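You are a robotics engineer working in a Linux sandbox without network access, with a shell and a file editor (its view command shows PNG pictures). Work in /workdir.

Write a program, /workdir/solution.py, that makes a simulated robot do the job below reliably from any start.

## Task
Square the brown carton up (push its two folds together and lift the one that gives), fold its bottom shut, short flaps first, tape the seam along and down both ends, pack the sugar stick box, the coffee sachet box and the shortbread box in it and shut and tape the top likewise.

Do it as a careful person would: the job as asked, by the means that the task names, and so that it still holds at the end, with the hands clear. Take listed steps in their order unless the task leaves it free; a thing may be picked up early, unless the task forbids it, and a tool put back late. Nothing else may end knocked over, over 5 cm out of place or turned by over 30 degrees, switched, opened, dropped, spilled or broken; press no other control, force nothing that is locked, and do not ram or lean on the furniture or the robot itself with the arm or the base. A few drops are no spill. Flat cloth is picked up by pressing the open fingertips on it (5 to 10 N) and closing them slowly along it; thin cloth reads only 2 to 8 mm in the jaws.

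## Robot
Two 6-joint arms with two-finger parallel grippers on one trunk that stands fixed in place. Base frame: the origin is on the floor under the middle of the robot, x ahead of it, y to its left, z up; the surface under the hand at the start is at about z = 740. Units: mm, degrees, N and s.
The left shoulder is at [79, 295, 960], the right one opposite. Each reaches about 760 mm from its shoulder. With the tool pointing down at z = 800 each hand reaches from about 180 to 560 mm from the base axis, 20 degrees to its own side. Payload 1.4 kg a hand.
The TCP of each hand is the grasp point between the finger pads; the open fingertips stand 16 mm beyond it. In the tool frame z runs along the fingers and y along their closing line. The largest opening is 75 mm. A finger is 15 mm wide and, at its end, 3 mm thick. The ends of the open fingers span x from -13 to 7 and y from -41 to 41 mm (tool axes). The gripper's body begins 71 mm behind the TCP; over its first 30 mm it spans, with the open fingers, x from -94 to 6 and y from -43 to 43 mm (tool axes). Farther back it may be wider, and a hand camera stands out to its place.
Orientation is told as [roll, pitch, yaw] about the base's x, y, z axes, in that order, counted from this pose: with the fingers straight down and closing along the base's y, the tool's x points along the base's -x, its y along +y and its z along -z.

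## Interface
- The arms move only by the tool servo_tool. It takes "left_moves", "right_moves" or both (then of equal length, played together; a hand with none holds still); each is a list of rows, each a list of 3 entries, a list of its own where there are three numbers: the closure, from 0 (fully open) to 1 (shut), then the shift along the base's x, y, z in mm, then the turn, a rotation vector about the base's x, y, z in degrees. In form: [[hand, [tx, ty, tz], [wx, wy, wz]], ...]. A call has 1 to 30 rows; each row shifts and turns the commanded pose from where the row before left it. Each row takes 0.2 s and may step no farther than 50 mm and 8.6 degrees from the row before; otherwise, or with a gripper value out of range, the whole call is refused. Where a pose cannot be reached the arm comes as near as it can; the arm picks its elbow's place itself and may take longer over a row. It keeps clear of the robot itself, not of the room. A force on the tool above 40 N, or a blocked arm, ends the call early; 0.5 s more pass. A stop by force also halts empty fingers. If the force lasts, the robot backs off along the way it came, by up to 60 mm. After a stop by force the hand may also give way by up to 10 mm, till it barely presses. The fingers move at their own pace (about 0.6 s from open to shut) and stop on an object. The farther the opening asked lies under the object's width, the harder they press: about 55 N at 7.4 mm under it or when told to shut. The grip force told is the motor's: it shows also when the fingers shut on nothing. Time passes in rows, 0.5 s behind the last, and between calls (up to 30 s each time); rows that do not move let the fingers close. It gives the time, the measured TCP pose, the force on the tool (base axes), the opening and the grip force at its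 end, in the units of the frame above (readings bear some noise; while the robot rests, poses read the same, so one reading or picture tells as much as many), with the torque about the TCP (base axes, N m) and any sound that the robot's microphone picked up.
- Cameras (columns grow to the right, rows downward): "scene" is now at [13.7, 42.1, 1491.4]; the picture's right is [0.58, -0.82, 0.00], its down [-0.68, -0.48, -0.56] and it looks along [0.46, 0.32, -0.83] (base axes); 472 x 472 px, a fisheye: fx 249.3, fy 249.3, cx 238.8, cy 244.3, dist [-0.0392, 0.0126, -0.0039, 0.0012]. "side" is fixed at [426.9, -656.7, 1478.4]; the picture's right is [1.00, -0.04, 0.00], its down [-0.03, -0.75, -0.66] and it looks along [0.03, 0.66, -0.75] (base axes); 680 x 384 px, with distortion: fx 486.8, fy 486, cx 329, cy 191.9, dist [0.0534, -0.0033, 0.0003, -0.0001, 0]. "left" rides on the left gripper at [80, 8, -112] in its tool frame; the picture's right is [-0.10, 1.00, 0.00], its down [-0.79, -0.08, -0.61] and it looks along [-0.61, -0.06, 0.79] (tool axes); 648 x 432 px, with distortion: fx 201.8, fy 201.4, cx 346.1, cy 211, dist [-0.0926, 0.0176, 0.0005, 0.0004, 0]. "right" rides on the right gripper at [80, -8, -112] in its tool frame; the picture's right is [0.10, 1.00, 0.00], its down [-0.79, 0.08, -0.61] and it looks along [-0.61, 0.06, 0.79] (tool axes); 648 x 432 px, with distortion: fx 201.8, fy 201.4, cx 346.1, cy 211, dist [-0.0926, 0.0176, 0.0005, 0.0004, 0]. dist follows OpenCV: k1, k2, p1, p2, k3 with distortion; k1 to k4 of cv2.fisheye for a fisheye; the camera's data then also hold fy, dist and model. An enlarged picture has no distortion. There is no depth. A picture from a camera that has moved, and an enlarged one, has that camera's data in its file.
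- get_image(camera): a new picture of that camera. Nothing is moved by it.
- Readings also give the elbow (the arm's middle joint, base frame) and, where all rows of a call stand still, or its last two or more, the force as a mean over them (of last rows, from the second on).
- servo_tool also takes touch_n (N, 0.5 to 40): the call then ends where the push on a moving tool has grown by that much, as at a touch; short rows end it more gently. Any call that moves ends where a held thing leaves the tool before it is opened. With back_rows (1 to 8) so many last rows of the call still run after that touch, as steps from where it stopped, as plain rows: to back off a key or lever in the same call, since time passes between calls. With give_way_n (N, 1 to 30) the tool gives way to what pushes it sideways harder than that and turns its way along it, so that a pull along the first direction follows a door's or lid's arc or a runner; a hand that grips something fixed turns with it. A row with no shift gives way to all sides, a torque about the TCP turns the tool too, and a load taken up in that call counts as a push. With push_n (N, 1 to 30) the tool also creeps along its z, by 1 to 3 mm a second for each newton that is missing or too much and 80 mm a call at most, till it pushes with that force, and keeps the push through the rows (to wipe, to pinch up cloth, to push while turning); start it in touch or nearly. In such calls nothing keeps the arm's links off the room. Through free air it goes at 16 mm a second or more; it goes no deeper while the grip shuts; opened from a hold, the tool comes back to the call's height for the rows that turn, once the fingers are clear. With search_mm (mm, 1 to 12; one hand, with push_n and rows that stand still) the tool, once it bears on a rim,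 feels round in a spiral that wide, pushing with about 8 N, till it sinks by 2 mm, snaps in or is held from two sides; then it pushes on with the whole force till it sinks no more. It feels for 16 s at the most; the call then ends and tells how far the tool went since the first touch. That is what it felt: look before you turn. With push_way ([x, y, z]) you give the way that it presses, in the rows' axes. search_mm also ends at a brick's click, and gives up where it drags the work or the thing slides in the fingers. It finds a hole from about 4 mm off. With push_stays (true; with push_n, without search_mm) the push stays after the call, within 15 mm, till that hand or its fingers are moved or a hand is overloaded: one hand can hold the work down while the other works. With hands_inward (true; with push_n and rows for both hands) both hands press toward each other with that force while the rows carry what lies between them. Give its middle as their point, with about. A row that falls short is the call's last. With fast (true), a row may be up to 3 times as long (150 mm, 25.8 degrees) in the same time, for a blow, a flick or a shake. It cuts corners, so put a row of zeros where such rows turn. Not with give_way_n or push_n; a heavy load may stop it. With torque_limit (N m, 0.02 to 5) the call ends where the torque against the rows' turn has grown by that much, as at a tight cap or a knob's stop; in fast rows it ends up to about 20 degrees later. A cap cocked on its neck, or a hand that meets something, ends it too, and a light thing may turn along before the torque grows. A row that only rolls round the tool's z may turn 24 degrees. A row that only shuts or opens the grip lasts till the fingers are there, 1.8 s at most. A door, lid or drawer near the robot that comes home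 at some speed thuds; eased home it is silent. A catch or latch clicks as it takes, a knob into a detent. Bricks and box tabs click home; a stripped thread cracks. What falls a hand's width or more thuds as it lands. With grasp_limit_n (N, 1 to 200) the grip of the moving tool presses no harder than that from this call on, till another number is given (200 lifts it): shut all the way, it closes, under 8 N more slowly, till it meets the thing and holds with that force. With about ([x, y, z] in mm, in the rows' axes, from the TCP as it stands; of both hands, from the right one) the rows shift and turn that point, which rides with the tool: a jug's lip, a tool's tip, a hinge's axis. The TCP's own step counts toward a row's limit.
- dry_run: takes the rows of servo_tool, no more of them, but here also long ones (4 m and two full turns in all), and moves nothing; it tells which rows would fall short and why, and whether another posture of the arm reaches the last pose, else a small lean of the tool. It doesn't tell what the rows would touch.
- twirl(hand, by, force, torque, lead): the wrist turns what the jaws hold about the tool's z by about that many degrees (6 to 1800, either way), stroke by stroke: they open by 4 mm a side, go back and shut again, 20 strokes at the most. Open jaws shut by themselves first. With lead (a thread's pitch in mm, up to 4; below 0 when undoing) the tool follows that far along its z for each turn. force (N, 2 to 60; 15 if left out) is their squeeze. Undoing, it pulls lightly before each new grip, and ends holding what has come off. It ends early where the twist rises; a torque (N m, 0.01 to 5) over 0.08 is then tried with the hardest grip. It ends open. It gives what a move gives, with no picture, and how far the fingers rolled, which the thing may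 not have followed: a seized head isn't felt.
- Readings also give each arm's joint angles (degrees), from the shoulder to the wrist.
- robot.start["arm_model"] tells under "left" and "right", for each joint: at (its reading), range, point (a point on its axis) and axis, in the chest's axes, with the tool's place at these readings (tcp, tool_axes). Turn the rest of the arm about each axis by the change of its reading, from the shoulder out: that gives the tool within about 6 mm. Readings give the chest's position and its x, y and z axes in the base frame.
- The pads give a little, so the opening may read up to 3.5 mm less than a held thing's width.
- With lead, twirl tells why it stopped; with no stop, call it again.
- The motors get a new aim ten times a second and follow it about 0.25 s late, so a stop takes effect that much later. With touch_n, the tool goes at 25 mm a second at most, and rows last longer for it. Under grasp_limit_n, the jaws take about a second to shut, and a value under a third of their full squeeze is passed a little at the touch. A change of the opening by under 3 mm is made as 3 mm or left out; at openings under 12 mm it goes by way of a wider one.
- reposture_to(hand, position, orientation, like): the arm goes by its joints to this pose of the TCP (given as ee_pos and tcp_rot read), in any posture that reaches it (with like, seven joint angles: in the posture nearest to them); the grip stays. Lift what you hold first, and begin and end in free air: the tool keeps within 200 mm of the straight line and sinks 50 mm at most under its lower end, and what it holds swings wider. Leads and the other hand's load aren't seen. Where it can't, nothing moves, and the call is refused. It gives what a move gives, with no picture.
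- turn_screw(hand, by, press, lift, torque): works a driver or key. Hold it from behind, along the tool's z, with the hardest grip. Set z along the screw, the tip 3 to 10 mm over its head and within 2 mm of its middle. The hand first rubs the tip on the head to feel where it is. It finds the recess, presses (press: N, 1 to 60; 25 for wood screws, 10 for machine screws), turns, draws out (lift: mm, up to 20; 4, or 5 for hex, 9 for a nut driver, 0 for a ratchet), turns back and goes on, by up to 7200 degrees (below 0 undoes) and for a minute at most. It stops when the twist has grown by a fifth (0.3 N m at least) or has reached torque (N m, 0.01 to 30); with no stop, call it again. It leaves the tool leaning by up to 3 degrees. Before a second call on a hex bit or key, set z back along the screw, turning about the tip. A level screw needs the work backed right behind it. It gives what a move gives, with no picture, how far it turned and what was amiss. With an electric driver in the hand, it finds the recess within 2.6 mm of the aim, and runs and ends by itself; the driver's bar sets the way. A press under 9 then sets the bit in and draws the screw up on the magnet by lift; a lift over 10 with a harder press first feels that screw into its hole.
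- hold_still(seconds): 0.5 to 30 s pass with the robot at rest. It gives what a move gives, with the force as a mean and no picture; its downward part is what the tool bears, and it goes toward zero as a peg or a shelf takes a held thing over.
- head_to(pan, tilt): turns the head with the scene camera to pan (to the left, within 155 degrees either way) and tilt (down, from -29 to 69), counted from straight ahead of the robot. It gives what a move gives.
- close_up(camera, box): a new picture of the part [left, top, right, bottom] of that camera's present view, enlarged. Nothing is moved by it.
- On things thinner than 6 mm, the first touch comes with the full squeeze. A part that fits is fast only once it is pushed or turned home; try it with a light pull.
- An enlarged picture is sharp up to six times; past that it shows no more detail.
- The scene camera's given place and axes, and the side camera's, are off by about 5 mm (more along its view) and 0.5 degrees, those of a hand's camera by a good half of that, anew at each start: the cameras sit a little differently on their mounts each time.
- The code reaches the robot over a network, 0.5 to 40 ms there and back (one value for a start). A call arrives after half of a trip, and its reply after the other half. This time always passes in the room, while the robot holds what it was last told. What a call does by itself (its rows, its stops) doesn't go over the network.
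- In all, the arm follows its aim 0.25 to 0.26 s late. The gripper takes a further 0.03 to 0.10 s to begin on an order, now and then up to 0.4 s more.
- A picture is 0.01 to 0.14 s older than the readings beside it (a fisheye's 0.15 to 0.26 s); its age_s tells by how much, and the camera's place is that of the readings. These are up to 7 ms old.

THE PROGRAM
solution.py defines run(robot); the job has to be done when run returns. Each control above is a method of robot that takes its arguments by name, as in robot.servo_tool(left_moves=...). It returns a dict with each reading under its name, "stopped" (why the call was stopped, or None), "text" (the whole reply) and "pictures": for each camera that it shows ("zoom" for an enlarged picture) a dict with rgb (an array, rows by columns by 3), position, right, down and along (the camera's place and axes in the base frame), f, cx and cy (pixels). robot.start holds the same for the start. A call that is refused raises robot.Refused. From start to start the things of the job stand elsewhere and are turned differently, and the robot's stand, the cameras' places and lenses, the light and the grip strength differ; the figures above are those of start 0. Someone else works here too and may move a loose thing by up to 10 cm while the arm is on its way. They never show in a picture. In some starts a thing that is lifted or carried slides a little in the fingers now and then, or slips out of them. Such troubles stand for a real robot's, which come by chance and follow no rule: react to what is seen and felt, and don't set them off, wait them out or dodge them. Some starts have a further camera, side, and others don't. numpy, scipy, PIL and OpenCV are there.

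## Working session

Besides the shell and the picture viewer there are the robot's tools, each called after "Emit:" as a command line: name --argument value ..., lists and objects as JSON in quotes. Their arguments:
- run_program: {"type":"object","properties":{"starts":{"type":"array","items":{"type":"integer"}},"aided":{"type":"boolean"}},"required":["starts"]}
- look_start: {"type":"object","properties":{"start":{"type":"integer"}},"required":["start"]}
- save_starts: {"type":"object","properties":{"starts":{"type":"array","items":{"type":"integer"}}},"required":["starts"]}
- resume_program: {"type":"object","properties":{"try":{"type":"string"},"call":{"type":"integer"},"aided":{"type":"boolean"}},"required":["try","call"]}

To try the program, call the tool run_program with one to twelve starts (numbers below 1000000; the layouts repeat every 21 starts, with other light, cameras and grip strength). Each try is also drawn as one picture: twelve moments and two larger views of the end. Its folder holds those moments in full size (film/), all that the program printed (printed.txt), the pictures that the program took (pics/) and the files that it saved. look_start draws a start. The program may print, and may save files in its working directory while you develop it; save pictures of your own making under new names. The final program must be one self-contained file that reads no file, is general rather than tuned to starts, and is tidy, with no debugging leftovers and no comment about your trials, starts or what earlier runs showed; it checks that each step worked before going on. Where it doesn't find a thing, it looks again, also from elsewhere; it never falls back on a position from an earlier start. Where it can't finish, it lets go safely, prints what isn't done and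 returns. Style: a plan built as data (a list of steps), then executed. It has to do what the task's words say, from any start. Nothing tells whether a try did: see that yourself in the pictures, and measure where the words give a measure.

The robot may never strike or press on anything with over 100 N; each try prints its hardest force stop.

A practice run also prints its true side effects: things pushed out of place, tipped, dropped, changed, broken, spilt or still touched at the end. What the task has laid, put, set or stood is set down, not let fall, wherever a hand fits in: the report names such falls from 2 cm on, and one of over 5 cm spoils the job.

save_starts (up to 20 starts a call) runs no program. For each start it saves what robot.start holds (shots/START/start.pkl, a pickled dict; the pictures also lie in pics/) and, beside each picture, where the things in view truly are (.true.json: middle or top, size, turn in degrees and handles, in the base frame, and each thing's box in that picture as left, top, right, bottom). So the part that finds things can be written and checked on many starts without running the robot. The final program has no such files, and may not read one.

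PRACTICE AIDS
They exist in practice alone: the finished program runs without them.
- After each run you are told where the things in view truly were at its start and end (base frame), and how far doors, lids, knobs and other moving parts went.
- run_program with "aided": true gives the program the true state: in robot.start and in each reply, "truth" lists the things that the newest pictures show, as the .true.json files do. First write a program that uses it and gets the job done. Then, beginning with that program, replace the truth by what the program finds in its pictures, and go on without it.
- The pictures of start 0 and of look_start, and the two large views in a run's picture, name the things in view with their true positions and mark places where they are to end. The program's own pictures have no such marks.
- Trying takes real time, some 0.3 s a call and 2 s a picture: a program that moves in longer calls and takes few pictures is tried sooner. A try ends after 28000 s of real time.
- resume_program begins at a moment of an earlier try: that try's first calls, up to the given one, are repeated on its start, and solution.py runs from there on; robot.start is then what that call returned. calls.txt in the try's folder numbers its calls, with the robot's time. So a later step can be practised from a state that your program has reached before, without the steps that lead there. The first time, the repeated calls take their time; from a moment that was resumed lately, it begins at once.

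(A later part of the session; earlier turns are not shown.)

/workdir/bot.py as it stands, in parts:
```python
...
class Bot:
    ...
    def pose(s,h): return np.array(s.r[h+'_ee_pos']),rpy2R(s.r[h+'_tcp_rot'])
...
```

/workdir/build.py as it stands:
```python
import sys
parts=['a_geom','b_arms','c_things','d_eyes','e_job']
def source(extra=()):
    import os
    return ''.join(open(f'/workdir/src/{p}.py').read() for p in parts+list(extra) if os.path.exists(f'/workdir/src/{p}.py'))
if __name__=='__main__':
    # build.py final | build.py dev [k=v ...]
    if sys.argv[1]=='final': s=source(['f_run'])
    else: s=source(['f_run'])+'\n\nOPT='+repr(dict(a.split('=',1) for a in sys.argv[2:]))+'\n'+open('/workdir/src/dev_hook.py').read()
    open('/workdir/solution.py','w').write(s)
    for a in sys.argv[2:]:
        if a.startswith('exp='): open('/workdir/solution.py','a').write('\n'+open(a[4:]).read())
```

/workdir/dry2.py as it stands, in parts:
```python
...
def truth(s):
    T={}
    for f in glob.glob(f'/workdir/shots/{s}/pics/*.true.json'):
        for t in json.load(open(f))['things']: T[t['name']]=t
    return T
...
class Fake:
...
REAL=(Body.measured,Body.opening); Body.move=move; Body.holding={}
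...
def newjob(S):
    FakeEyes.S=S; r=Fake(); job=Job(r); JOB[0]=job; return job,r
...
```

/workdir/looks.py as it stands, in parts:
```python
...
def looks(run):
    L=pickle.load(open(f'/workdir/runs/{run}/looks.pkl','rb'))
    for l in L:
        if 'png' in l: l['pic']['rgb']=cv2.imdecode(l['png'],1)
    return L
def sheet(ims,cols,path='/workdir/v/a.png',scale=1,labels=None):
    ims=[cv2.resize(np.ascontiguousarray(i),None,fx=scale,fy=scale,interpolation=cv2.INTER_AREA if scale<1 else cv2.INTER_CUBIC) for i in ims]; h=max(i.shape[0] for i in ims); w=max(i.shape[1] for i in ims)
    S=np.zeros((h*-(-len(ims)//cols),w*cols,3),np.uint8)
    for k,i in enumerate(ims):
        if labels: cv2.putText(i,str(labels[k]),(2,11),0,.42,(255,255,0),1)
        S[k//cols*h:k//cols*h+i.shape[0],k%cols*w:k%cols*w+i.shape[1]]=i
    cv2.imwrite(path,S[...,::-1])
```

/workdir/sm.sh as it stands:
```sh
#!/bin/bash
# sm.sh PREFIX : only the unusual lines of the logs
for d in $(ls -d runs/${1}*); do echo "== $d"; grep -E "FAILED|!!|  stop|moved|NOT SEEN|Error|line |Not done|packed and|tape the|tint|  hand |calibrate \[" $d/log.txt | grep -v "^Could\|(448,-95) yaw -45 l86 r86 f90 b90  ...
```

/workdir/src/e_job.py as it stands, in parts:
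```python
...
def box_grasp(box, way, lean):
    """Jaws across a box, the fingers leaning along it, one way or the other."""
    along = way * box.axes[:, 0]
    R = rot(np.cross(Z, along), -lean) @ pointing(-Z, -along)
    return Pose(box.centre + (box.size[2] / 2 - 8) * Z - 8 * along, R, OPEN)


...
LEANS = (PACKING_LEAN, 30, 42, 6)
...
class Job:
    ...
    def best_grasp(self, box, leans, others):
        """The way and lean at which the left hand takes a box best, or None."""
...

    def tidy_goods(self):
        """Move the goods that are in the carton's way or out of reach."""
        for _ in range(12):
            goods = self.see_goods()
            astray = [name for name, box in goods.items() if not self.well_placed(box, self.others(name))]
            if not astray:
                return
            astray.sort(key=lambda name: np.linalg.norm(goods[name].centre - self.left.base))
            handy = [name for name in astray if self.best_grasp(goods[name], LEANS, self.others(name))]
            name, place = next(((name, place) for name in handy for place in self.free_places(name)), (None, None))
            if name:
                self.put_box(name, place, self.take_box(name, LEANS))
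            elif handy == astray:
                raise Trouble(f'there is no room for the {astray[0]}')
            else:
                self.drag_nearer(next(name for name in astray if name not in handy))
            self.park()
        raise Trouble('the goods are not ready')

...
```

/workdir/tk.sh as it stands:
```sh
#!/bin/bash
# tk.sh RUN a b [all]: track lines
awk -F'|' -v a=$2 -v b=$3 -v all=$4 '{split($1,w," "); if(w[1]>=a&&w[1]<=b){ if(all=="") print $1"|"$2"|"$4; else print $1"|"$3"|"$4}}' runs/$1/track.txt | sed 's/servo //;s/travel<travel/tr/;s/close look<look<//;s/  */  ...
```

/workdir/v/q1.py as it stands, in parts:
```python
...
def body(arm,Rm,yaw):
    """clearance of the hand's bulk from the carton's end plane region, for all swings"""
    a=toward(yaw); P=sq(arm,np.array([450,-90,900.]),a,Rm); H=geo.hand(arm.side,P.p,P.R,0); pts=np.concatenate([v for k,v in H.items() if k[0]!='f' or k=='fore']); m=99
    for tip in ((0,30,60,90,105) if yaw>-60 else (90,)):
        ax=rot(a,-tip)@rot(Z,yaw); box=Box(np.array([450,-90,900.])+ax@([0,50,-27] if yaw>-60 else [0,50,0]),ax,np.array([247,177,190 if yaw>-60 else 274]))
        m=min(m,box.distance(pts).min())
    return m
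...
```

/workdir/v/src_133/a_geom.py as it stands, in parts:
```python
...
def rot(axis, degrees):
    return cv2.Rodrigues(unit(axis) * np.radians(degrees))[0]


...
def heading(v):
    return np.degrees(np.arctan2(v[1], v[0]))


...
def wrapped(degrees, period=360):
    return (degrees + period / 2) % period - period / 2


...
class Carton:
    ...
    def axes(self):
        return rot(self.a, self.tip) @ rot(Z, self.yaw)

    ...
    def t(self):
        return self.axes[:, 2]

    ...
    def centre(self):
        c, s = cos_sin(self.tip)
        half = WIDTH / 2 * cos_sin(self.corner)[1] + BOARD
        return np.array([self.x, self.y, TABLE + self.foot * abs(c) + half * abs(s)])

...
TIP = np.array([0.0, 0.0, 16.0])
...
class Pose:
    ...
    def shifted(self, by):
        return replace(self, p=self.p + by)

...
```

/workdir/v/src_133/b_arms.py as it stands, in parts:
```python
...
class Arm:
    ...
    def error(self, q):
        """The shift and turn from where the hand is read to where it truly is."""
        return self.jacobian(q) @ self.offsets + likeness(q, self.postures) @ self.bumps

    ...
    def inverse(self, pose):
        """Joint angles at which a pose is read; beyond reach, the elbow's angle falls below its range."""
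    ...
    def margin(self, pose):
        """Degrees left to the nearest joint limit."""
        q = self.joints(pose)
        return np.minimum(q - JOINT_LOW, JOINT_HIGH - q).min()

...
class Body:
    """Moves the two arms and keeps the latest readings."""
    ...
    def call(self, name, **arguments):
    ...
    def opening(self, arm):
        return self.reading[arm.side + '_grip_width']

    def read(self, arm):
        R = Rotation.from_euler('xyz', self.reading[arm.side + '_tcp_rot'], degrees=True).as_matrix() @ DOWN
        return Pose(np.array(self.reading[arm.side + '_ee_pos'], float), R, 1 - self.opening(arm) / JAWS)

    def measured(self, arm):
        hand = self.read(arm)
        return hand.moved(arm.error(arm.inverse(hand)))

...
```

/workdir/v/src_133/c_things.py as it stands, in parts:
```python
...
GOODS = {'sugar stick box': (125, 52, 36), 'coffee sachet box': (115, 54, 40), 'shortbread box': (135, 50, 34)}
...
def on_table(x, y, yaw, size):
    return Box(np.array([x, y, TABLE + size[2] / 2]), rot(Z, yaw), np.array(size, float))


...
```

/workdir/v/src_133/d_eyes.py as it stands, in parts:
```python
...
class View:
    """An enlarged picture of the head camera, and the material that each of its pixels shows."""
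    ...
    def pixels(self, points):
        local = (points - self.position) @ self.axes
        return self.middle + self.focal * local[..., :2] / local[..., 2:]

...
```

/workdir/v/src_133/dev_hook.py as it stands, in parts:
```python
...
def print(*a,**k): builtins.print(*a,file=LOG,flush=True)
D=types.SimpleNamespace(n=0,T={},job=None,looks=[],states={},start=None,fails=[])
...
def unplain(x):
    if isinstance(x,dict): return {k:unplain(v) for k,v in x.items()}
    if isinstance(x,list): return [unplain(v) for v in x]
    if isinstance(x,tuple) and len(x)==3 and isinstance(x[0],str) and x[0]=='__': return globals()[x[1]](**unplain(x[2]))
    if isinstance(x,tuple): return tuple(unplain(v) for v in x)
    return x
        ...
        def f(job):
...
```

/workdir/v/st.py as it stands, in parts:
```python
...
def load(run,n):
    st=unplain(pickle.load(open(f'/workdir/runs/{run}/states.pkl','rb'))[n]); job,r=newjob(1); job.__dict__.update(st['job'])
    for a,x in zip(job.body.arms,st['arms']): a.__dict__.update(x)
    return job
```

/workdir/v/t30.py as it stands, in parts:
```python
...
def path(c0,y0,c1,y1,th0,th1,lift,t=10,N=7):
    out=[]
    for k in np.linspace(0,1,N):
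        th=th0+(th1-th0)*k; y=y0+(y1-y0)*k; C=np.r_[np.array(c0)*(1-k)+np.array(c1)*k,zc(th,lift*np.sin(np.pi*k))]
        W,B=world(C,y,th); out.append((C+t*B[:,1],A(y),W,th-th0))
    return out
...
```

Emit:
run_program --starts '[35,40,21,23,26,27]' --aided true

```text
start 35: the program ran to its end; ended at 3235 s after 1278 calls; force stops 12, the hardest at 40 N; side effects: none; picture: runs/134_start35/film.png
truly, at the start (base frame, mm): brown carton middle [502.0, -170.0, 742.0], turned -94.0 degrees; sugar stick box middle [718.0, -134.0, 758.0], turned -38.0 degrees; brown carton inside top [458.0, -166.0, 828.0], turned -94.0 degrees; coffee sachet box middle [550.0, 93.0, 760.0], turned -94.0 degrees; shortbread box middle [672.0, 132.0, 757.0], turned 129.0 degrees; brown carton front bottom flap middle [408.0, -162.0, 742.0], turned to 0.0 degrees (shut 90.0, open 0.0); brown carton left bottom flap middle [415.0, -128.0, 749.0], turned to 0.0 degrees (shut 90.0, open 0.0); brown carton back bottom flap middle [395.0, -332.0, 752.0], turned to 0.0 degrees (shut 90.0, open 0.0); brown carton right bottom flap middle [397.0, -367.0, 745.0], turned to -0.0 degrees (shut 90.0, open 0.0); brown carton left wall middle [505.0, -135.0, 749.0], turned to 2.0 degrees (shut 90.0, open 0.0); brown carton back wall middle [489.0, -339.0, 752.0], turned to 178.0 degrees (shut 90.0, open 0.0); brown carton right wall middle [486.0, -374.0, 745.0], turned to 2.0 degrees (shut 90.0, open 0.0); brown carton front top flap middle [596.0, -177.0, 742.0], turned to 0.0 degrees (shut 90.0, open 0.0); brown carton left top flap middle [594.0, -142.0, 749.0], turned to 0.0 degrees (shut 90.0, open 0.0); brown carton back top flap middle [582.0, -346.0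, 752.0], turned to 0.0 degrees (shut 90.0, open 0.0); brown carton right top flap middle [576.0, -381.0, 745.0], turned to -0.0 degrees (shut 90.0, open 0.0)
truly, at the end (base frame, mm): brown carton middle [490.0, -11.0, 792.0], turned -35.0 degrees; sugar stick box middle [511.0, -80.0, 765.0], turned -34.0 degrees; brown carton inside top [441.0, -82.0, 748.0], turned -35.0 degrees; coffee sachet box middle [468.0, -144.0, 767.0], turned -34.0 degrees; shortbread box middle [468.0, -139.0, 804.0], turned 147.0 degrees; brown carton back wall middle [395.0, -156.0, 792.0], turned to 91.7 degrees (shut 90.0, open 0.0); red tape gun middle [632.0, -613.0, 769.0], turned 30.0 degrees
truly, parts that move: brown carton front bottom flap turns from 90 (shut) to 0 (open) degrees: 0 at the start, -0.8 to 90.3 on the way, 90 at the end; brown carton left bottom flap turns from 90 (shut) to 0 (open) degrees: 0 at the start, 0 to 135.9 on the way, 89.7 at the end; brown carton back bottom flap turns from 90 (shut) to 0 (open) degrees: 0 at the start, -4.7 to 90.3 on the way, 90 at the end; brown carton right bottom flap turns from 90 (shut) to 0 (open) degrees: -0 at the start, -0 to 97.8 on the way, 89.7 at the end; brown carton left wall turns from 90 (shut) to 0 (open) degrees: 2 at the start, 2 to 135 on the way, 88.3 at the end; brown carton back wall turns from 90 (shut) to 0 (open) degrees: 178 at the start, 45 to 178 on the way, 91.7 at the end; brown carton right wall turns from 90 (shut) to 0 (open) degrees: 2 at the start, 2 to 135 on the way, 88.3 at the end; brown carton front top flap turns from 90 (shut) to 0 (open) degrees: 0 at the start, -3.1 to 90.3 on the way, 90.2 at the end
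4 troubles | The carton is packed and taped. | stops 12

start 40: the program ran to its end; ended at 1214 s after 581 calls; force stops 0; side effects: none; picture: runs/134_start40/film.png
truly, at the start (base frame, mm): brown carton middle [459.0, -134.0, 742.0], turned -69.0 degrees; sugar stick box middle [308.0, 67.0, 758.0], turned 102.0 degrees; brown carton inside top [418.0, -150.0, 828.0], turned -69.0 degrees; coffee sachet box middle [484.0, 119.0, 760.0], turned -74.0 degrees; shortbread box middle [437.0, 260.0, 757.0], turned -154.0 degrees; brown carton left bottom flap middle [363.0, -133.0, 749.0], turned to 0.0 degrees (shut 90.0, open 0.0); brown carton front bottom flap middle [372.0, -167.0, 742.0], turned to 0.0 degrees (shut 90.0, open 0.0); brown carton left wall middle [447.0, -101.0, 749.0], turned to 2.0 degrees (shut 90.0, open 0.0); brown carton left top flap middle [531.0, -69.0, 749.0], turned to 0.0 degrees (shut 90.0, open 0.0); brown carton back bottom flap middle [433.0, -326.0, 752.0], turned to 0.0 degrees (shut 90.0, open 0.0); brown carton front top flap middle [547.0, -100.0, 742.0], turned to 0.0 degrees (shut 90.0, open 0.0); brown carton back wall middle [520.0, -292.0, 752.0], turned to 178.0 degrees (shut 90.0, open 0.0); brown carton right bottom flap middle [449.0, -357.0, 745.0], turned to -0.0 degrees (shut 90.0, open 0.0); brown carton back top flap middle [608.0, -259.0, 752.0], turned to 0.0 degrees (shut 90.0, open 0.0)
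truly, at the end (base frame, mm): brown carton middle [485.0, -16.0, 792.0], turned -36.0 degrees; sugar stick box middle [502.0, -88.0, 765.0], turned 144.0 degrees; brown carton inside top [434.0, -85.0, 748.0], turned -36.0 degrees; coffee sachet box middle [456.0, -149.0, 767.0], turned -36.0 degrees; shortbread box middle [459.0, -144.0, 804.0], turned 145.0 degrees; red tape gun middle [472.0, -512.0, 769.0], turned 12.0 degrees; brown carton back wall middle [386.0, -158.0, 792.0], turned to 91.7 degrees (shut 90.0, open 0.0); brown carton back top flap middle [412.0, -123.0, 843.0], turned to 90.2 degrees (shut 90.0, open 0.0)
truly, parts that move: brown carton left bottom flap turns from 90 (shut) to 0 (open) degrees: 0 at the start, 0 to 143.1 on the way, 89.7 at the end; brown carton front bottom flap turns from 90 (shut) to 0 (open) degrees: 0 at the start, -0.4 to 90.3 on the way, 90 at the end; brown carton left wall turns from 90 (shut) to 0 (open) degrees: 2 at the start, 2 to 135 on the way, 88.3 at the end; brown carton left top flap turns from 90 (shut) to 0 (open) degrees: 0 at the start, -0.8 to 147.1 on the way, 90 at the end; brown carton back bottom flap turns from 90 (shut) to 0 (open) degrees: 0 at the start, -3.3 to 90.3 on the way, 90 at the end; brown carton front top flap turns from 90 (shut) to 0 (open) degrees: 0 at the start, -3.1 to 90.3 on the way, 90.2 at the end; brown carton back wall turns from 90 (shut) to 0 (open) degrees: 178 at the start, 45 to 178 on the way, 91.7 at the end; brown carton right bottom flap turns from 90 (shut) to 0 (open) degrees: -0 at the start, -0 to 97 on the way, 89.7 at the end
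0 troubles | The carton is packed and taped. | stops 0

start 21: the program ran to its end; ended at 1208 s after 572 calls; force stops 0; side effects: none; picture: runs/134_start21/film.png
truly, at the start (base frame, mm): brown carton middle [418.0, -45.0, 742.0], turned -94.0 degrees; sugar stick box middle [376.0, 278.0, 758.0], turned -68.0 degrees; brown carton inside top [373.0, -42.0, 828.0], turned -94.0 degrees; coffee sachet box middle [395.0, 153.0, 760.0], turned -14.0 degrees; shortbread box middle [524.0, 366.0, 757.0], turned -8.0 degrees; brown carton left bottom flap middle [330.0, -4.0, 749.0], turned to 0.0 degrees (shut 90.0, open 0.0); brown carton front bottom flap middle [324.0, -39.0, 742.0], turned to 0.0 degrees (shut 90.0, open 0.0); brown carton left wall middle [420.0, -10.0, 749.0], turned to 2.0 degrees (shut 90.0, open 0.0); brown carton back bottom flap middle [313.0, -208.0, 752.0], turned to 0.0 degrees (shut 90.0, open 0.0); brown carton right bottom flap middle [315.0, -244.0, 745.0], turned to -0.0 degrees (shut 90.0, open 0.0); brown carton back wall middle [407.0, -214.0, 752.0], turned to 178.0 degrees (shut 90.0, open 0.0); brown carton left top flap middle [510.0, -16.0, 749.0], turned to 0.0 degrees (shut 90.0, open 0.0); brown carton right wall middle [404.0, -250.0, 745.0], turned to 2.0 degrees (shut 90.0, open 0.0); brown carton front top flap middle [511.0, -51.0, 742.0], turned to 0.0 degrees (shut 90.0, open 0.0); brown carton back top flap middle [500.0, -220.0, 752.0], turned to 0.0 degrees (shut 90.0, open 0.0); brown carton right top flap middle [494.0, -255.0, 745.0], turned to -0.0 degrees (shut 90.0, open 0.0)
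truly, at the end (base frame, mm): brown carton middle [487.0, -12.0, 792.0], turned -35.0 degrees; sugar stick box middle [505.0, -85.0, 765.0], turned -34.0 degrees; brown carton inside top [438.0, -83.0, 748.0], turned -35.0 degrees; coffee sachet box middle [462.0, -147.0, 767.0], turned -35.0 degrees; shortbread box middle [463.0, -143.0, 804.0], turned -34.0 degrees; brown carton back wall middle [393.0, -158.0, 792.0], turned to 92.2 degrees (shut 90.0, open 0.0); red tape gun middle [619.0, -430.0, 769.0], turned 3.0 degrees
truly, parts that move: brown carton left bottom flap turns from 90 (shut) to 0 (open) degrees: 0 at the start, 0 to 142.9 on the way, 89.7 at the end; brown carton front bottom flap turns from 90 (shut) to 0 (open) degrees: 0 at the start, -0.1 to 90.3 on the way, 90 at the end; brown carton left wall turns from 90 (shut) to 0 (open) degrees: 2 at the start, 2 to 135 on the way, 87.8 at the end; brown carton back bottom flap turns from 90 (shut) to 0 (open) degrees: 0 at the start, -3 to 90.3 on the way, 90 at the end; brown carton right bottom flap turns from 90 (shut) to 0 (open) degrees: -0 at the start, -0 to 93.2 on the way, 89.7 at the end; brown carton back wall turns from 90 (shut) to 0 (open) degrees: 178 at the start, 45 to 178 on the way, 92.2 at the end; brown carton left top flap turns from 90 (shut) to 0 (open) degrees: 0 at the start, 0 to 143.9 on the way, 90 at the end; brown carton right wall turns from 90 (shut) to 0 (open) degrees: 2 at the start, 2 to 135 on the way, 87.8 at the end
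0 troubles | The carton is packed and taped. | stops 0

start 23: the program ran to its end; ended at 1269 s after 608 calls; force stops 0; side effects: none; picture: runs/134_start23/film.png
truly, at the start (base frame, mm): brown carton middle [339.0, -45.0, 742.0], turned -90.0 degrees; sugar stick box middle [318.0, 294.0, 758.0], turned 85.0 degrees; brown carton inside top [294.0, -45.0, 828.0], turned -90.0 degrees; coffee sachet box middle [410.0, 192.0, 760.0], turned -80.0 degrees; shortbread box middle [564.0, 231.0, 757.0], turned -20.0 degrees; brown carton left wall middle [339.0, -10.0, 749.0], turned to 2.0 degrees (shut 90.0, open 0.0); brown carton front bottom flap middle [245.0, -45.0, 742.0], turned to 0.0 degrees (shut 90.0, open 0.0); brown carton left bottom flap middle [249.0, -9.0, 749.0], turned to 0.0 degrees (shut 90.0, open 0.0); brown carton back wall middle [338.0, -215.0, 752.0], turned to 178.0 degrees (shut 90.0, open 0.0); brown carton front top flap middle [433.0, -45.0, 742.0], turned to 0.0 degrees (shut 90.0, open 0.0); brown carton left top flap middle [429.0, -10.0, 749.0], turned to 0.0 degrees (shut 90.0, open 0.0); brown carton back bottom flap middle [244.0, -214.0, 752.0], turned to 0.0 degrees (shut 90.0, open 0.0); brown carton back top flap middle [432.0, -215.0, 752.0], turned to 0.0 degrees (shut 90.0, open 0.0); brown carton right wall middle [338.0, -250.0, 745.0], turned to 2.0 degrees (shut 90.0, open 0.0); brown carton right bottom flap middle [248.0, -250.0, 745.0], turned to -0.0 degrees (shut 90.0, open 0.0); brown carton right top flap middle [428.0, -250.0, 745.0], turned to -0.0 degrees (shut 90.0, open 0.0)
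truly, at the end (base frame, mm): brown carton middle [489.0, -14.0, 792.0], turned -36.0 degrees; sugar stick box middle [507.0, -87.0, 765.0], turned 145.0 degrees; brown carton inside top [439.0, -85.0, 748.0], turned -36.0 degrees; coffee sachet box middle [464.0, -149.0, 767.0], turned -35.0 degrees; shortbread box middle [462.0, -145.0, 804.0], turned -35.0 degrees; red tape gun middle [425.0, -509.0, 769.0], turned 31.0 degrees; brown carton back wall middle [393.0, -159.0, 792.0], turned to 92.0 degrees (shut 90.0, open 0.0)
truly, parts that move: brown carton left wall turns from 90 (shut) to 0 (open) degrees: 2 at the start, 2 to 135 on the way, 88 at the end; brown carton front bottom flap turns from 90 (shut) to 0 (open) degrees: 0 at the start, -0.4 to 90.3 on the way, 90 at the end; brown carton left bottom flap turns from 90 (shut) to 0 (open) degrees: 0 at the start, 0 to 143.7 on the way, 89.7 at the end; brown carton back wall turns from 90 (shut) to 0 (open) degrees: 178 at the start, 45 to 178 on the way, 92 at the end; brown carton front top flap turns from 90 (shut) to 0 (open) degrees: 0 at the start, -2.8 to 90.3 on the way, 90.2 at the end; brown carton left top flap turns from 90 (shut) to 0 (open) degrees: 0 at the start, 0 to 146.8 on the way, 90 at the end; brown carton back bottom flap turns from 90 (shut) to 0 (open) degrees: 0 at the start, -3.3 to 90.3 on the way, 90 at the end; brown carton back top flap turns from 90 (shut) to 0 (open) degrees: 0 at the start, -1.5 to 90.3 on the way, 90.1 at the end
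1 troubles | The carton is packed and taped. | stops 1

start 26: the program ran to its end; ended at 1369 s after 667 calls; force stops 0; side effects: none; picture: runs/134_start26/film.png
truly, at the start (base frame, mm): brown carton middle [473.0, -170.0, 742.0], turned -81.0 degrees; sugar stick box middle [483.0, 202.0, 758.0], turned -169.0 degrees; brown carton inside top [429.0, -177.0, 828.0], turned -81.0 degrees; coffee sachet box middle [754.0, 114.0, 760.0], turned 80.0 degrees; shortbread box middle [615.0, 42.0, 757.0], turned 88.0 degrees; brown carton left bottom flap middle [379.0, -149.0, 749.0], turned to 0.0 degrees (shut 90.0, open 0.0); brown carton front bottom flap middle [381.0, -184.0, 742.0], turned to 0.0 degrees (shut 90.0, open 0.0); brown carton left wall middle [468.0, -136.0, 749.0], turned to 2.0 degrees (shut 90.0, open 0.0); brown carton back bottom flap middle [406.0, -352.0, 752.0], turned to 0.0 degrees (shut 90.0, open 0.0); brown carton back wall middle [499.0, -338.0, 752.0], turned to 178.0 degrees (shut 90.0, open 0.0); brown carton right bottom flap middle [415.0, -386.0, 745.0], turned to -0.0 degrees (shut 90.0, open 0.0); brown carton left top flap middle [557.0, -122.0, 749.0], turned to 0.0 degrees (shut 90.0, open 0.0); brown carton front top flap middle [566.0, -157.0, 742.0], turned to 0.0 degrees (shut 90.0, open 0.0); brown carton right wall middle [504.0, -373.0, 745.0], turned to 2.0 degrees (shut 90.0, open 0.0); brown carton back top flap middle [591.0, -325.0, 752.0], turned to 0.0 degrees (shut 90.0, open 0.0); brown carton right top flap middle [593.0, -360.0, 745.0], turned to -0.0 degrees (shut 90.0, open 0.0)
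truly, at the end (base frame, mm): brown carton middle [486.0, -16.0, 792.0], turned -36.0 degrees; sugar stick box middle [503.0, -88.0, 765.0], turned 144.0 degrees; brown carton inside top [434.0, -86.0, 748.0], turned -36.0 degrees; coffee sachet box middle [456.0, -148.0, 767.0], turned 143.0 degrees; shortbread box middle [456.0, -147.0, 804.0], turned 143.0 degrees; brown carton back wall middle [388.0, -159.0, 792.0], turned to 92.1 degrees (shut 90.0, open 0.0); brown carton back top flap middle [413.0, -124.0, 843.0], turned to 90.2 degrees (shut 90.0, open 0.0)
truly, parts that move: brown carton left bottom flap turns from 90 (shut) to 0 (open) degrees: 0 at the start, 0 to 144.7 on the way, 89.7 at the end; brown carton front bottom flap turns from 90 (shut) to 0 (open) degrees: 0 at the start, -0.9 to 90.3 on the way, 90 at the end; brown carton left wall turns from 90 (shut) to 0 (open) degrees: 2 at the start, 2 to 135 on the way, 87.9 at the end; brown carton back bottom flap turns from 90 (shut) to 0 (open) degrees: 0 at the start, -2.8 to 90.3 on the way, 90 at the end; brown carton back wall turns from 90 (shut) to 0 (open) degrees: 178 at the start, 45 to 178 on the way, 92.1 at the end; brown carton right bottom flap turns from 90 (shut) to 0 (open) degrees: -0 at the start, -0 to 92.7 on the way, 89.7 at the end; brown carton left top flap turns from 90 (shut) to 0 (open) degrees: 0 at the start, 0 to 146.5 on the way, 90 at the end; brown carton front top flap turns from 90 (shut) to 0 (open) degrees: 0 at the start, -2.4 to 90.3 on the way, 90.3 at the end
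1 troubles | The carton is packed and taped. | stops 0

start 27: the program ran to its end; ended at 1174 s after 569 calls; force stops 1, the hardest at 40 N; side effects: none; picture: runs/134_start27/film.png
truly, at the start (base frame, mm): sugar stick box middle [316.0, 215.0, 758.0], turned -178.0 degrees; brown carton inside top [455.0, 10.0, 828.0], turned -123.0 degrees; coffee sachet box middle [440.0, 288.0, 760.0], turned -81.0 degrees; shortbread box middle [564.0, 182.0, 757.0], turned 5.0 degrees; brown carton back bottom flap middle [321.0, -106.0, 752.0], turned to 0.0 degrees (shut 90.0, open 0.0); brown carton right bottom flap middle [305.0, -138.0, 745.0], turned to -0.0 degrees (shut 90.0, open 0.0); brown carton back wall middle [400.0, -157.0, 752.0], turned to 178.0 degrees (shut 90.0, open 0.0); brown carton front bottom flap middle [414.0, 36.0, 742.0], turned to 0.0 degrees (shut 90.0, open 0.0); brown carton right wall middle [381.0, -187.0, 745.0], turned to 2.0 degrees (shut 90.0, open 0.0); brown carton left bottom flap middle [436.0, 64.0, 749.0], turned to 0.0 degrees (shut 90.0, open 0.0); brown carton left wall middle [512.0, 15.0, 749.0], turned to 2.0 degrees (shut 90.0, open 0.0); brown carton back top flap middle [479.0, -208.0, 752.0], turned to 0.0 degrees (shut 90.0, open 0.0); brown carton right top flap middle [456.0, -236.0, 745.0], turned to -0.0 degrees (shut 90.0, open 0.0); brown carton front top flap middle [571.0, -66.0, 742.0], turned to 0.0 degrees (shut 90.0, open 0.0); brown carton left top flap middle [587.0, -34.0, 749.0], turned to 0.0 degrees (shut 90.0, open 0.0)
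truly, at the end (base frame, mm): brown carton middle [490.0, -9.0, 792.0], turned -35.0 degrees; sugar stick box middle [507.0, -80.0, 765.0], turned 145.0 degrees; brown carton inside top [440.0, -80.0, 748.0], turned -35.0 degrees; coffee sachet box middle [467.0, -144.0, 767.0], turned -34.0 degrees; shortbread box middle [466.0, -140.0, 804.0], turned -34.0 degrees; red tape gun middle [533.0, -491.0, 769.0], turned 16.0 degrees; brown carton back wall middle [396.0, -155.0, 792.0], turned to 92.1 degrees (shut 90.0, open 0.0)
truly, parts that move: brown carton back bottom flap turns from 90 (shut) to 0 (open) degrees: 0 at the start, -3 to 90.3 on the way, 90 at the end; brown carton right bottom flap turns from 90 (shut) to 0 (open) degrees: -0 at the start, -0.8 to 97 on the way, 89.7 at the end; brown carton back wall turns from 90 (shut) to 0 (open) degrees: 178 at the start, 45 to 178 on the way, 92.1 at the end; brown carton front bottom flap turns from 90 (shut) to 0 (open) degrees: 0 at the start, -0.6 to 90.3 on the way, 90 at the end; brown carton right wall turns from 90 (shut) to 0 (open) degrees: 2 at the start, 2 to 135 on the way, 87.9 at the end; brown carton left bottom flap turns from 90 (shut) to 0 (open) degrees: 0 at the start, 0 to 144.5 on the way, 89.7 at the end; brown carton left wall turns from 90 (shut) to 0 (open) degrees: 2 at the start, 2 to 135 on the way, 87.9 at the end; brown carton back top flap turns from 90 (shut) to 0 (open) degrees: 0 at the start, -1.3 to 90.3 on the way, 90.1 at the end
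0 troubles | The carton is packed and taped. | stops 1
```

```bash
cd /workdir; ./sm.sh 134 | cut -c1-200
```

```text
== runs/134_start21
 see 9 calibrate [-1.4 -0.9 -0.8] [0.06, -0.03, 0.27]; hand left 12 0.94 max 21; hand right 12 0.9 max 12;13 #298 t=615 bottom: (439,-92) -34 18r 1snap
 tintmin 14;27 #554 t=1169 top: (440,-85) -35 19r 2snap
 tintmin 12;The carton is packed and taped.
== runs/134_start23
 see 9 calibrate [-2.4 -0.9 -1 ] [-0.01, -0.36, 0.08]; hand left 12 0.95 max 26; hand right 12 0.88 max 10; stop 256 stopped in row 12 (right hand): the held thing left the tool
 !! 257 ['lift_gun:1851', 'f:2153'] the held thing has left the fingers
FAILED take the tape gun to the bottom: the held thing has left the fingers | 257 (445,-94) yaw -35 shut
13 #350 t=697 bottom: (451,-98) -32 18r 0snap
 tintmin 15;27 #590 t=1234 top: (441,-86) -36 18r 2snap
 tintmin 14;The carton is packed and taped.
== runs/134_start26
 see 9 calibrate [-0 0.9 3.3] [0.01, -0.1, -0.07]; hand left 12 0.91 max 16; hand right 12 0.94 max 13; see 129 goods sho moved [-109.7 76.9]
 see 153 goods cof moved [-141.9 48 ]
FAILED set the goods ready: the coffee sachet box cannot be taken where it is | 171 (486,-254) yaw -81 tip 90 al 2 
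 see 204 goods cof moved [-74.8 49.2]
13 #403 t=810 bottom: (438,-91) -36 20r 1snap
 tintmin 14;27 #649 t=1328 top: (437,-88) -36 21r 2snap
 tintmin 13;The carton is packed and taped.
== runs/134_start27
 see 9 calibrate [3.5 0.1 -2 ] [-0.02, 0.23, -0.63]; hand left 12 0.93 max 8; hand right 12 0.92 max 12; stop 125 stopped in row 6 (right hand): the force on the tool passed its limit at 40 N (the rea
 see 158 gun moved [9.3 -30.7]
13 #304 t=617 bottom: (439,-88) -36 19r 1snap
 tintmin 14; see 367 goods cof [12.7 5.2 -0.5] cof moved [-55.2 -22.5]
 see 369 goods cof moved [-30.6 -13.2]
27 #551 t=1138 top: (443,-82) -35 21r 2snap
 tintmin 12;The carton is packed and taped.
== runs/134_start35
 see 9 calibrate [1.9 1.4 7.3] [0.04, 0.03, -0.42]; hand left 12 0.87 max 21; hand right 12 0.92 max 11; see 128 goods sho moved [-35.9 -90.2]
 see 154 goods sug moved [-20 118.9]
 stop 209 stopped in row 4 (left hand): the force on the tool passed its limit at 40 N (the readings are from after the 
 stop 223 stopped in row 5 (left hand): the force on the tool passed its limit at 40 N (the readings are from after the 
FAILED set the goods ready: the goods are not ready | 248 (496,-254) yaw -95 tip 90 al 2 
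 stop 298 stopped in row 5 (left hand): the force on the tool passed its limit at 40 N (the readings are from after the 
 stop 311 stopped in row 5 (left hand): the force on the tool passed its limit at 40 N (the readings are from after the 
 stop 368 stopped in row 5 (left hand): the force on the tool passed its limit at 40 N (the readings are from after the 
FAILED set the goods ready: the goods are not ready | 394 (496,-254) yaw -95 tip 90 al 2 
 stop 434 stopped in row 5 (left hand): the force on the tool passed its limit at 40 N (the readings are from after the 
 stop 481 stopped in row 5 (left hand): the force on the tool passed its limit at 40 N (the readings are from after the 
 stop 535 stopped in row 5 (left hand): the force on the tool passed its limit at 40 N (the readings are from after the 
FAILED set the goods ready: the goods are not ready | 539 (496,-254) yaw -95 tip 90 al 2 
 stop 643 stopped in row 5 (left hand): the force on the tool passed its limit at 40 N (the readings are from after the 
 stop 655 stopped in row 5 (left hand): the force on the tool passed its limit at 40 N (the readings are from after the 
FAILED set the goods ready: the goods are not ready | 679 (496,-254) yaw -95 tip 90 al 2 
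 stop 708 stopped in row 6 (left hand): the force on the tool passed its limit at 40 N (the readings are from after the 
 see 787 goods sug moved [-157.6 44.4]
 stop 932 stopped in row 4 (right hand): the force on the tool passed its limit at 40 N (the readings are from after the
13 #1002 t=2653 bottom: (440,-94) -34 18r 1snap
 tintmin 13;27 #1260 t=3195 top: (442,-84) -35 21r 2snap
 tintmin 12;The carton is packed and taped.
== runs/134_start40
 see 9 calibrate [0.1 0.7 10.6] [0.1, 0.05, -0.1]; hand left 12 0.89 max 10; hand right 12 0.9 max 10;13 #325 t=658 bottom: (441,-94) -34 22r 1snap
 tintmin 14;27 #563 t=1178 top: (436,-87) -36 21r 2snap
 tintmin 12;The carton is packed and taped.
```

```bash
cd /workdir; ./tk.sh 134_start35 116 215 all | grep -v "park\|repos\|settle" | sed 's/red\[[^ ]* //;s/tidy_goods//' | cut -c1-150 | awk '{k=$0; sub(/^[0-9]* /,"",k); if(k!=p) print; p=k}'
```

```text
116 set_box_down<put_box< | sug[718,-134,758]-38 cof[410,198,760]-89 sho[672,132,757]129 | l[414,208,813]64 r[259,-511,976]75
118 goods | sug[718,-134,758]-38 cof[410,198,760]-89 sho[672,132,757]129 | l[262,519,977]75 r[259,-511,976]75
120 tr<approach | sug[718,-134,758]-38 cof[410,198,760]-89 sho[672,132,757]129 | l[653,175,847]30 r[259,-511,976]75
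121 goods | sug[718,-134,758]-38 cof[410,198,760]-89 sho[672,132,757]129 | l[653,175,847]30 r[259,-511,976]75
124 drag_nearer< | sug[718,-134,758]-38 cof[410,198,760]-89 sho[635,41,757]134 | l[628,179,760]30 r[259,-511,976]75
125 drag_nearer< | sug[718,-134,758]-38 cof[410,198,760]-89 sho[635,41,757]134 | l[476,263,758]30 r[259,-511,976]75
126 drag_nearer< | sug[718,-134,758]-38 cof[410,198,760]-89 sho[635,41,757]134 | l[515,256,839]30 r[259,-511,976]75
128 goods | sug[718,-134,758]-38 cof[410,198,760]-89 sho[635,41,757]134 | l[262,521,979]75 r[259,-511,976]75
130 tr<approach | sug[718,-134,758]-38 cof[410,198,760]-89 sho[635,41,757]134 | l[628,49,845]75 r[259,-511,976]75
131 goods | sug[718,-134,758]-38 cof[410,198,760]-89 sho[635,41,757]134 | l[628,49,845]75 r[259,-511,976]75
132 take_box< | sug[718,-134,758]-38 cof[410,198,760]-89 sho[635,41,757]134 | l[630,47,816]75 r[259,-511,976]75
133 goods | sug[718,-134,758]-38 cof[410,198,760]-89 sho[635,41,757]134 | l[630,47,816]75 r[259,-511,976]75
134 take_box< | sug[718,-134,758]-38 cof[410,198,760]-89 sho[635,41,757]134 | l[629,47,770]75 r[259,-511,976]75
135 take_box< | sug[718,-134,758]-38 cof[410,198,760]-89 sho[637,43,757]135 | l[629,46,767]45 r[259,-511,976]75
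136 take_box< | sug[718,-134,758]-38 cof[410,198,760]-89 sho[633,44,824]135 | l[627,50,834]45 r[259,-511,976]75
137 tr<put_box | sug[718,-134,758]-38 cof[410,198,760]-89 sho[576,132,824]180 | l[557,127,832]45 r[259,-511,976]75
140 set_box_down<put_box< | sug[718,-134,758]-38 cof[410,198,760]-89 sho[575,131,758]180 | l[556,125,766]45 r[259,-511,976]75
141 set_box_down<put_box< | sug[718,-134,758]-38 cof[410,198,760]-89 sho[575,131,757]180 | l[556,125,806]58 r[259,-511,976]75
143 goods | sug[718,-134,758]-38 cof[410,198,760]-89 sho[575,131,757]180 | l[262,521,979]75 r[259,-511,976]75
145 tr<approach | sug[718,-134,758]-38 cof[410,198,760]-89 sho[575,131,757]180 | l[262,521,979]75 r[682,-127,850]30
147 goods | sug[718,-134,758]-38 cof[410,198,760]-89 sho[575,131,757]180 | l[262,521,979]75 r[685,-128,850]30
149 drag_nearer< | sug[718,-134,758]-38 cof[410,198,760]-89 sho[575,131,757]180 | l[262,520,979]75 r[679,-127,795]30
150 drag_nearer< | sug[698,-13,758]-54 cof[410,198,760]-89 sho[575,131,757]180 | l[262,520,979]75 r[624,47,762]30
151 drag_nearer< | sug[698,-13,758]-54 cof[410,198,760]-89 sho[575,131,757]180 | l[262,520,979]75 r[646,50,841]30
154 goods | sug[698,-13,758]-54 cof[410,198,760]-89 sho[575,131,757]180 | l[262,520,979]75 r[261,-521,980]75
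156 tr<approach | sug[698,-13,758]-54 cof[410,198,760]-89 sho[575,131,757]180 | l[564,130,842]75 r[260,-521,980]75
157 goods | sug[698,-13,758]-54 cof[410,198,760]-89 sho[575,131,757]180 | l[564,130,842]75 r[260,-521,980]75
158 take_box< | sug[698,-13,758]-54 cof[410,198,760]-89 sho[575,131,757]180 | l[566,129,815]75 r[260,-521,980]75
159 goods | sug[698,-13,758]-54 cof[410,198,760]-89 sho[575,131,757]180 | l[566,129,815]75 r[260,-521,980]75
160 take_box< | sug[698,-13,758]-54 cof[410,198,760]-89 sho[575,131,757]180 | l[566,130,769]75 r[260,-521,980]75
161 take_box< | sug[698,-13,758]-54 cof[410,198,760]-89 sho[575,133,757]180 | l[566,130,768]44 r[260,-521,980]75
162 take_box< | sug[698,-13,758]-54 cof[410,198,760]-89 sho[574,135,823]180 | l[566,132,833]45 r[260,-521,980]75
163 tr<put_box | sug[698,-13,758]-54 cof[410,198,760]-89 sho[566,179,824]-180 | l[557,175,834]45 r[260,-521,980]75
166 set_box_down<put_box< | sug[698,-13,758]-54 cof[410,198,760]-89 sho[563,179,757]-180 | l[554,175,767]45 r[260,-521,980]75
167 set_box_down<put_box< | sug[698,-13,758]-54 cof[410,198,760]-89 sho[563,179,757]-180 | l[555,174,806]58 r[260,-521,980]75
169 goods | sug[698,-13,758]-54 cof[410,198,760]-89 sho[563,179,757]-180 | l[263,520,980]75 r[260,-521,980]75
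171 tr<approach | sug[698,-13,758]-54 cof[410,198,760]-89 sho[563,179,757]-180 | l[684,90,864]30 r[260,-521,980]75
172 tr<approach | sug[698,-13,758]-54 cof[410,198,760]-89 sho[563,179,757]-180 | l[677,29,848]30 r[260,-521,980]75
173 goods | sug[698,-13,758]-54 cof[410,198,760]-89 sho[563,179,757]-180 | l[677,29,848]30 r[260,-521,980]75
175 drag_nearer< | sug[698,-13,758]-54 cof[410,198,760]-89 sho[563,179,757]-180 | l[679,29,797]29 r[260,-521,980]75
176 drag_nearer< | sug[698,-13,758]-53 cof[410,198,760]-89 sho[563,179,757]-180 | l[472,128,758]30 r[260,-521,980]75
177 drag_nearer< | sug[698,-13,758]-53 cof[410,198,760]-89 sho[563,179,757]-180 | l[508,114,843]30 r[260,-521,980]75
179 goods | sug[698,-13,758]-53 cof[410,198,760]-89 sho[563,179,757]-180 | l[263,523,981]75 r[260,-521,980]75
181 tr<approach | sug[698,-13,758]-53 cof[410,198,760]-89 sho[563,179,757]-180 | l[684,92,868]30 r[260,-521,980]75
182 tr<approach | sug[698,-13,758]-53 cof[410,198,760]-89 sho[563,179,757]-180 | l[677,30,850]30 r[260,-521,980]75
183 goods | sug[698,-13,758]-53 cof[410,198,760]-89 sho[563,179,757]-180 | l[677,30,850]30 r[260,-521,980]75
186 drag_nearer< | sug[701,-15,758]-54 cof[410,198,760]-89 sho[563,179,757]-180 | l[675,32,796]30 r[260,-521,980]75
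187 drag_nearer< | sug[701,-15,758]-54 cof[410,198,760]-89 sho[563,179,757]-180 | l[471,128,757]30 r[260,-521,980]75
188 drag_nearer< | sug[701,-15,758]-54 cof[410,198,760]-89 sho[563,179,757]-180 | l[507,115,844]30 r[260,-521,980]75
190 goods | sug[701,-15,758]-54 cof[410,198,760]-89 sho[563,179,757]-180 | l[263,523,982]75 r[260,-521,980]75
192 tr<approach | sug[701,-15,758]-54 cof[410,198,760]-89 sho[563,179,757]-180 | l[686,113,871]30 r[260,-521,980]75
193 tr<approach | sug[701,-15,758]-54 cof[410,198,760]-89 sho[563,179,757]-180 | l[681,30,852]30 r[260,-521,980]75
194 goods | sug[701,-15,758]-54 cof[410,198,760]-89 sho[563,179,757]-180 | l[681,30,852]30 r[260,-521,980]75
197 drag_nearer< | sug[701,-15,758]-54 cof[410,198,760]-89 sho[563,179,757]-180 | l[679,30,797]30 r[260,-521,980]75
198 drag_nearer< | sug[700,-14,758]-54 cof[410,198,760]-89 sho[563,179,757]-180 | l[474,127,757]30 r[260,-521,980]75
199 drag_nearer< | sug[700,-14,758]-54 cof[410,198,760]-89 sho[563,179,757]-180 | l[510,114,842]30 r[260,-521,980]75
201 goods | sug[700,-14,758]-54 cof[410,198,760]-89 sho[563,179,757]-180 | l[263,523,983]75 r[260,-521,980]75
203 tr<approach | sug[700,-14,758]-54 cof[410,198,760]-89 sho[563,179,757]-180 | l[689,112,873]30 r[260,-521,980]75
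204 tr<approach | sug[700,-14,758]-54 cof[410,198,760]-89 sho[563,179,757]-180 | l[682,30,853]30 r[260,-521,980]75
205 goods | sug[700,-14,758]-54 cof[410,198,760]-89 sho[563,179,757]-180 | l[682,30,853]30 r[260,-521,980]75
208 drag_nearer< | sug[705,-17,758]-55 cof[410,198,760]-89 sho[563,179,757]-180 | l[679,31,795]30 r[260,-521,980]75
209 drag_nearer< | sug[705,-17,758]-55 cof[410,198,760]-89 sho[563,179,757]-180 | l[644,48,767]30 r[259,-521,980]75
210 drag_nearer< | sug[705,-17,758]-55 cof[410,198,760]-89 sho[563,179,757]-180 | l[484,119,758]30 r[259,-521,980]75
211 drag_nearer< | sug[705,-17,758]-55 cof[410,198,760]-89 sho[563,179,757]-180 | l[476,123,758]30 r[259,-521,980]75
212 drag_nearer< | sug[705,-17,758]-55 cof[410,198,760]-89 sho[563,179,757]-180 | l[502,115,837]30 r[259,-521,980]75
215 goods | sug[705,-17,758]-55 cof[410,198,760]-89 sho[563,179,757]-180 | l[260,521,978]75 r[259,-521,980]75
```

```bash
cd /workdir/v; cat > t2.py <<'E'
import sys; sys.path.insert(0,'/workdir')
from dry2 import *
for s in range(21):
    job,r=newjob(s); T=truth(s)
    for k in GOODS:
        box=on_table(*T[k]['centre'][:2],T[k]['yaw'],GOODS[k])
        if job.best_grasp(box,LEANS,[]) is None or job.best_grasp(box,[22],[]) is None:
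            out=[]
            for arm in job.body.arms:
                d=box.centre-arm.base; ok=[]
                for lean in (22,30,42,50,58,66,74):
                    for way in (1,-1):
                        along=way*box.axes[:,0]
                        P=box_grasp(box,way,lean).shifted(-along*(box.size[0]/2-38)*(1 if box_grasp(box,way,lean).R[:,2]@along>0 else -1))
                        if min(arm.margin(P),arm.margin(P.shifted(50*Z)))>6: ok.append(lean)
                out.append(f"{arm.side[0]} d{np.hypot(*d[:2]):.0f} rel{wrapped(T[k]['yaw']-heading(d),180):.0f} {ok}")
            print(s,k[:3],box.centre[:2],T[k]['yaw'],'TOW' if job.best_grasp(box,LEANS,[]) is None else 'move',*out)
E
python3 t2.py
```

```text
3 sho [648. 229.] 134.0 move l d592 rel-39 [30, 42, 50, 58, 66, 74] r d791 rel-88 []
5 cof [754. 114.] 80.0 TOW l d718 rel-85 [] r d808 rel49 []
5 sho [615.  42.] 88.0 TOW l d612 rel-67 [] r d652 rel56 [74]
7 sho [641. 289.] -82.0 TOW l d581 rel-81 [] r d827 rel53 []
8 sho [616. 170.] 24.0 move l d571 rel37 [22, 30, 42, 50, 58, 66, 74] r d728 rel-16 [58, 66, 74]
9 sho [654.  10.] -157.0 TOW l d661 rel49 [66, 74] r d670 rel-5 [42, 50, 58, 66, 74]
12 sho [629. 278.] 153.0 move l d569 rel-25 [22, 30, 42, 50, 58, 66, 74] r d811 rel-72 []
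14 sug [ 718. -134.] -38.0 TOW l d788 rel-5 [] r d679 rel-52 []
14 cof [550.  93.] -94.0 move l d532 rel-71 [22, 30, 42, 50, 58, 66, 74] r d628 rel47 [50, 58, 66, 74]
14 sho [672. 132.] 129.0 TOW l d635 rel-36 [42, 50, 58, 66, 74] r d749 rel-86 []
15 sho [605. 224.] 104.0 move l d550 rel-68 [30, 42, 50, 58, 66, 74] r d756 rel60 []
16 sho [620. 212.] 19.0 move l d567 rel28 [22, 30, 42, 50, 58, 66, 74] r d759 rel-23 []
18 sho [595.  96.] -176.0 move l d573 rel25 [22, 30, 42, 50, 58, 66, 74] r d666 rel-33 [50, 58, 66, 74]
20 sho [675. 168.] 174.0 move l d629 rel6 [30, 42, 50, 58, 66, 74] r d773 rel-43 []
```

```bash
cd /workdir/v; cat > t3.py <<'E'
import sys; sys.path.insert(0,'/workdir')
from vis import *
Body.measured,Body.opening=REAL
run=sys.argv[1]; ns=[int(x) for x in sys.argv[2:]]
S=pickle.load(open(f'/workdir/runs/{run}/states.pkl','rb')); st=unplain(S[max(S)]); b=Body(Fake())
for a,x in zip(b.arms,st['arms']): a.__dict__.update(x)
ims=[]
for l in looks(run):
    if l['n'] in ns:
        b.reading=l['reading']; v=View(l['pic'],l['mount']); im=cv2.resize(l['pic']['rgb'],None,fx=3,fy=3,interpolation=cv2.INTER_CUBIC)
        arm=max(b.arms,key=lambda a:b.measured(a).p[0]); m=b.measured(arm); h=b.opening(arm)/2
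        for s in (1,-1):
            for P in (TIP+s*h*Y,np.array([7,s*h,16.]),np.array([-8,s*h,16.]),np.array([6,s*h,-65.]),np.array([-94,s*h,-65.])):
                cv2.circle(im,(v.pixels(m.p+m.R@P)*3+1).astype(int),2,(0,255,255),-1)
        c=(v.pixels(m.p)*3).astype(int); im=im[max(c[1]-150,0):c[1]+200,max(c[0]-200,0):c[0]+200]; ims.append(im); print(l['n'],arm.side,m.p,np.degrees(np.arccos(-m.R[2,2])).round(),arm.error(arm.inverse(b.read(arm))))
sheet(ims,len(ims),labels=ns)
E
python3 t3.py 134_start35 121 147 173 183
```

```text
121 left [653.  175.  847.3] 33.0 [ 4.2 -8.9  8.4 -1.2 -4.5 -1.3]
147 right [ 684.6 -128.   850. ] 41.0 [-1.7 -3.6 -9.   1.2  1.8 -3.1]
173 left [677.1  29.  847.6] 51.0 [ -0.9 -11.3  13.8  -1.7  -4.4  -1.2]
183 left [677.   30.4 849.7] 51.0 [ -0.9 -11.3  13.8  -1.7  -4.5  -1.2]
```

View /workdir/v/a.png

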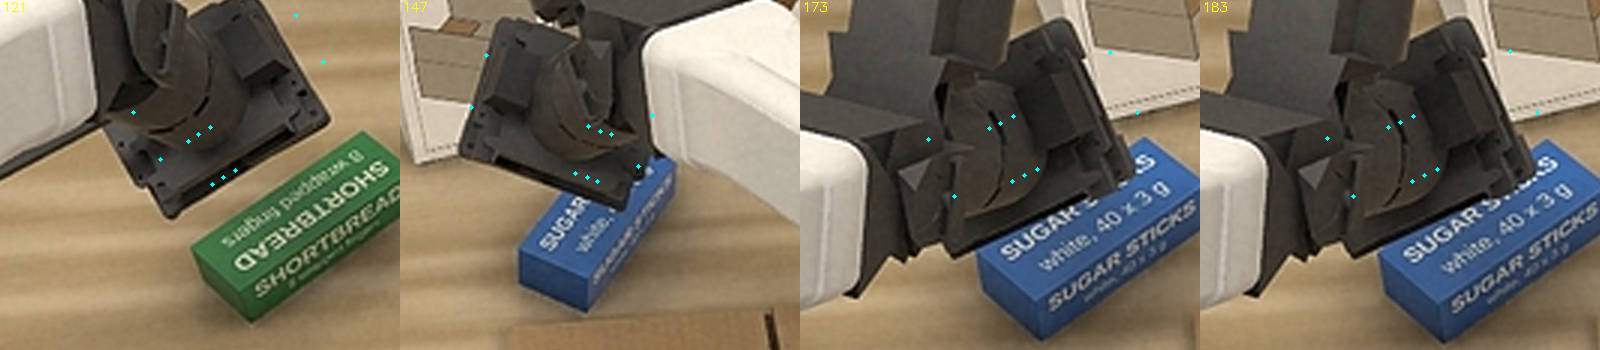

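```bash
cd /workdir; cat build.py | head -40; cat > v/x1.py <<'E'
_m1=Body.move
def _m2(s,paths,**k):
    _m1(s,paths,**k); f=sys._getframe(2)
    if f.f_code.co_name=='drag_nearer':
        a=list(paths)[0]; r=s.call('get_image',camera=a.side); cv2.imwrite(f'h{D.n}.png',r['pictures'][a.side]['rgb'][...,::-1]); m=s.measured(a); t=D.T[f.f_locals['name']]
        print('  tow',D.n,a.side,'tip',((m.p+m.R@(TIP+[0,17*a.sign,0])-t['centre'])@rot(Z,t['yaw'])).round(),t['centre'],t['yaw'],t['tilt'],'F',a.pose.wrench[:3],s.reading[a.side+'_wrist_force'])
Body.move=_m2
_dn=Job.drag_nearer; _c=[0]
def dn(job,name):
    _c[0]+=1
    if _c[0]>5: raise SystemError
    _dn(job,name)
Job.drag_nearer=dn
E
python3 build.py dev resume=134_start35 steps=1 retry=0 exp=v/x1.py; grep "#" runs/134_start35/log.txt | head -3
```

```text
import sys
parts=['a_geom','b_arms','c_things','d_eyes','e_job']
def source(extra=()):
    import os
    return ''.join(open(f'/workdir/src/{p}.py').read() for p in parts+list(extra) if os.path.exists(f'/workdir/src/{p}.py'))
if __name__=='__main__':
    # build.py final | build.py dev [k=v ...]
    if sys.argv[1]=='final': s=source(['f_run'])
    else: s=source(['f_run'])+'\n\nOPT='+repr(dict(a.split('=',1) for a in sys.argv[2:]))+'\n'+open('/workdir/src/dev_hook.py').read()
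    open('/workdir/solution.py','w').write(s)
    for a in sys.argv[2:]:
        if a.startswith('exp='): open('/workdir/solution.py','a').write('\n'+open(a[4:]).read())
0 #13 t=9 look round: (496,-254) yaw -95 tip 90 al 2   
1 #56 t=62 calibrate the left hand: (496,-254) yaw -95 tip 90 al 2   
2 #101 t=134 calibrate the right hand: (496,-254) yaw -95 tip 90 al 2   
```

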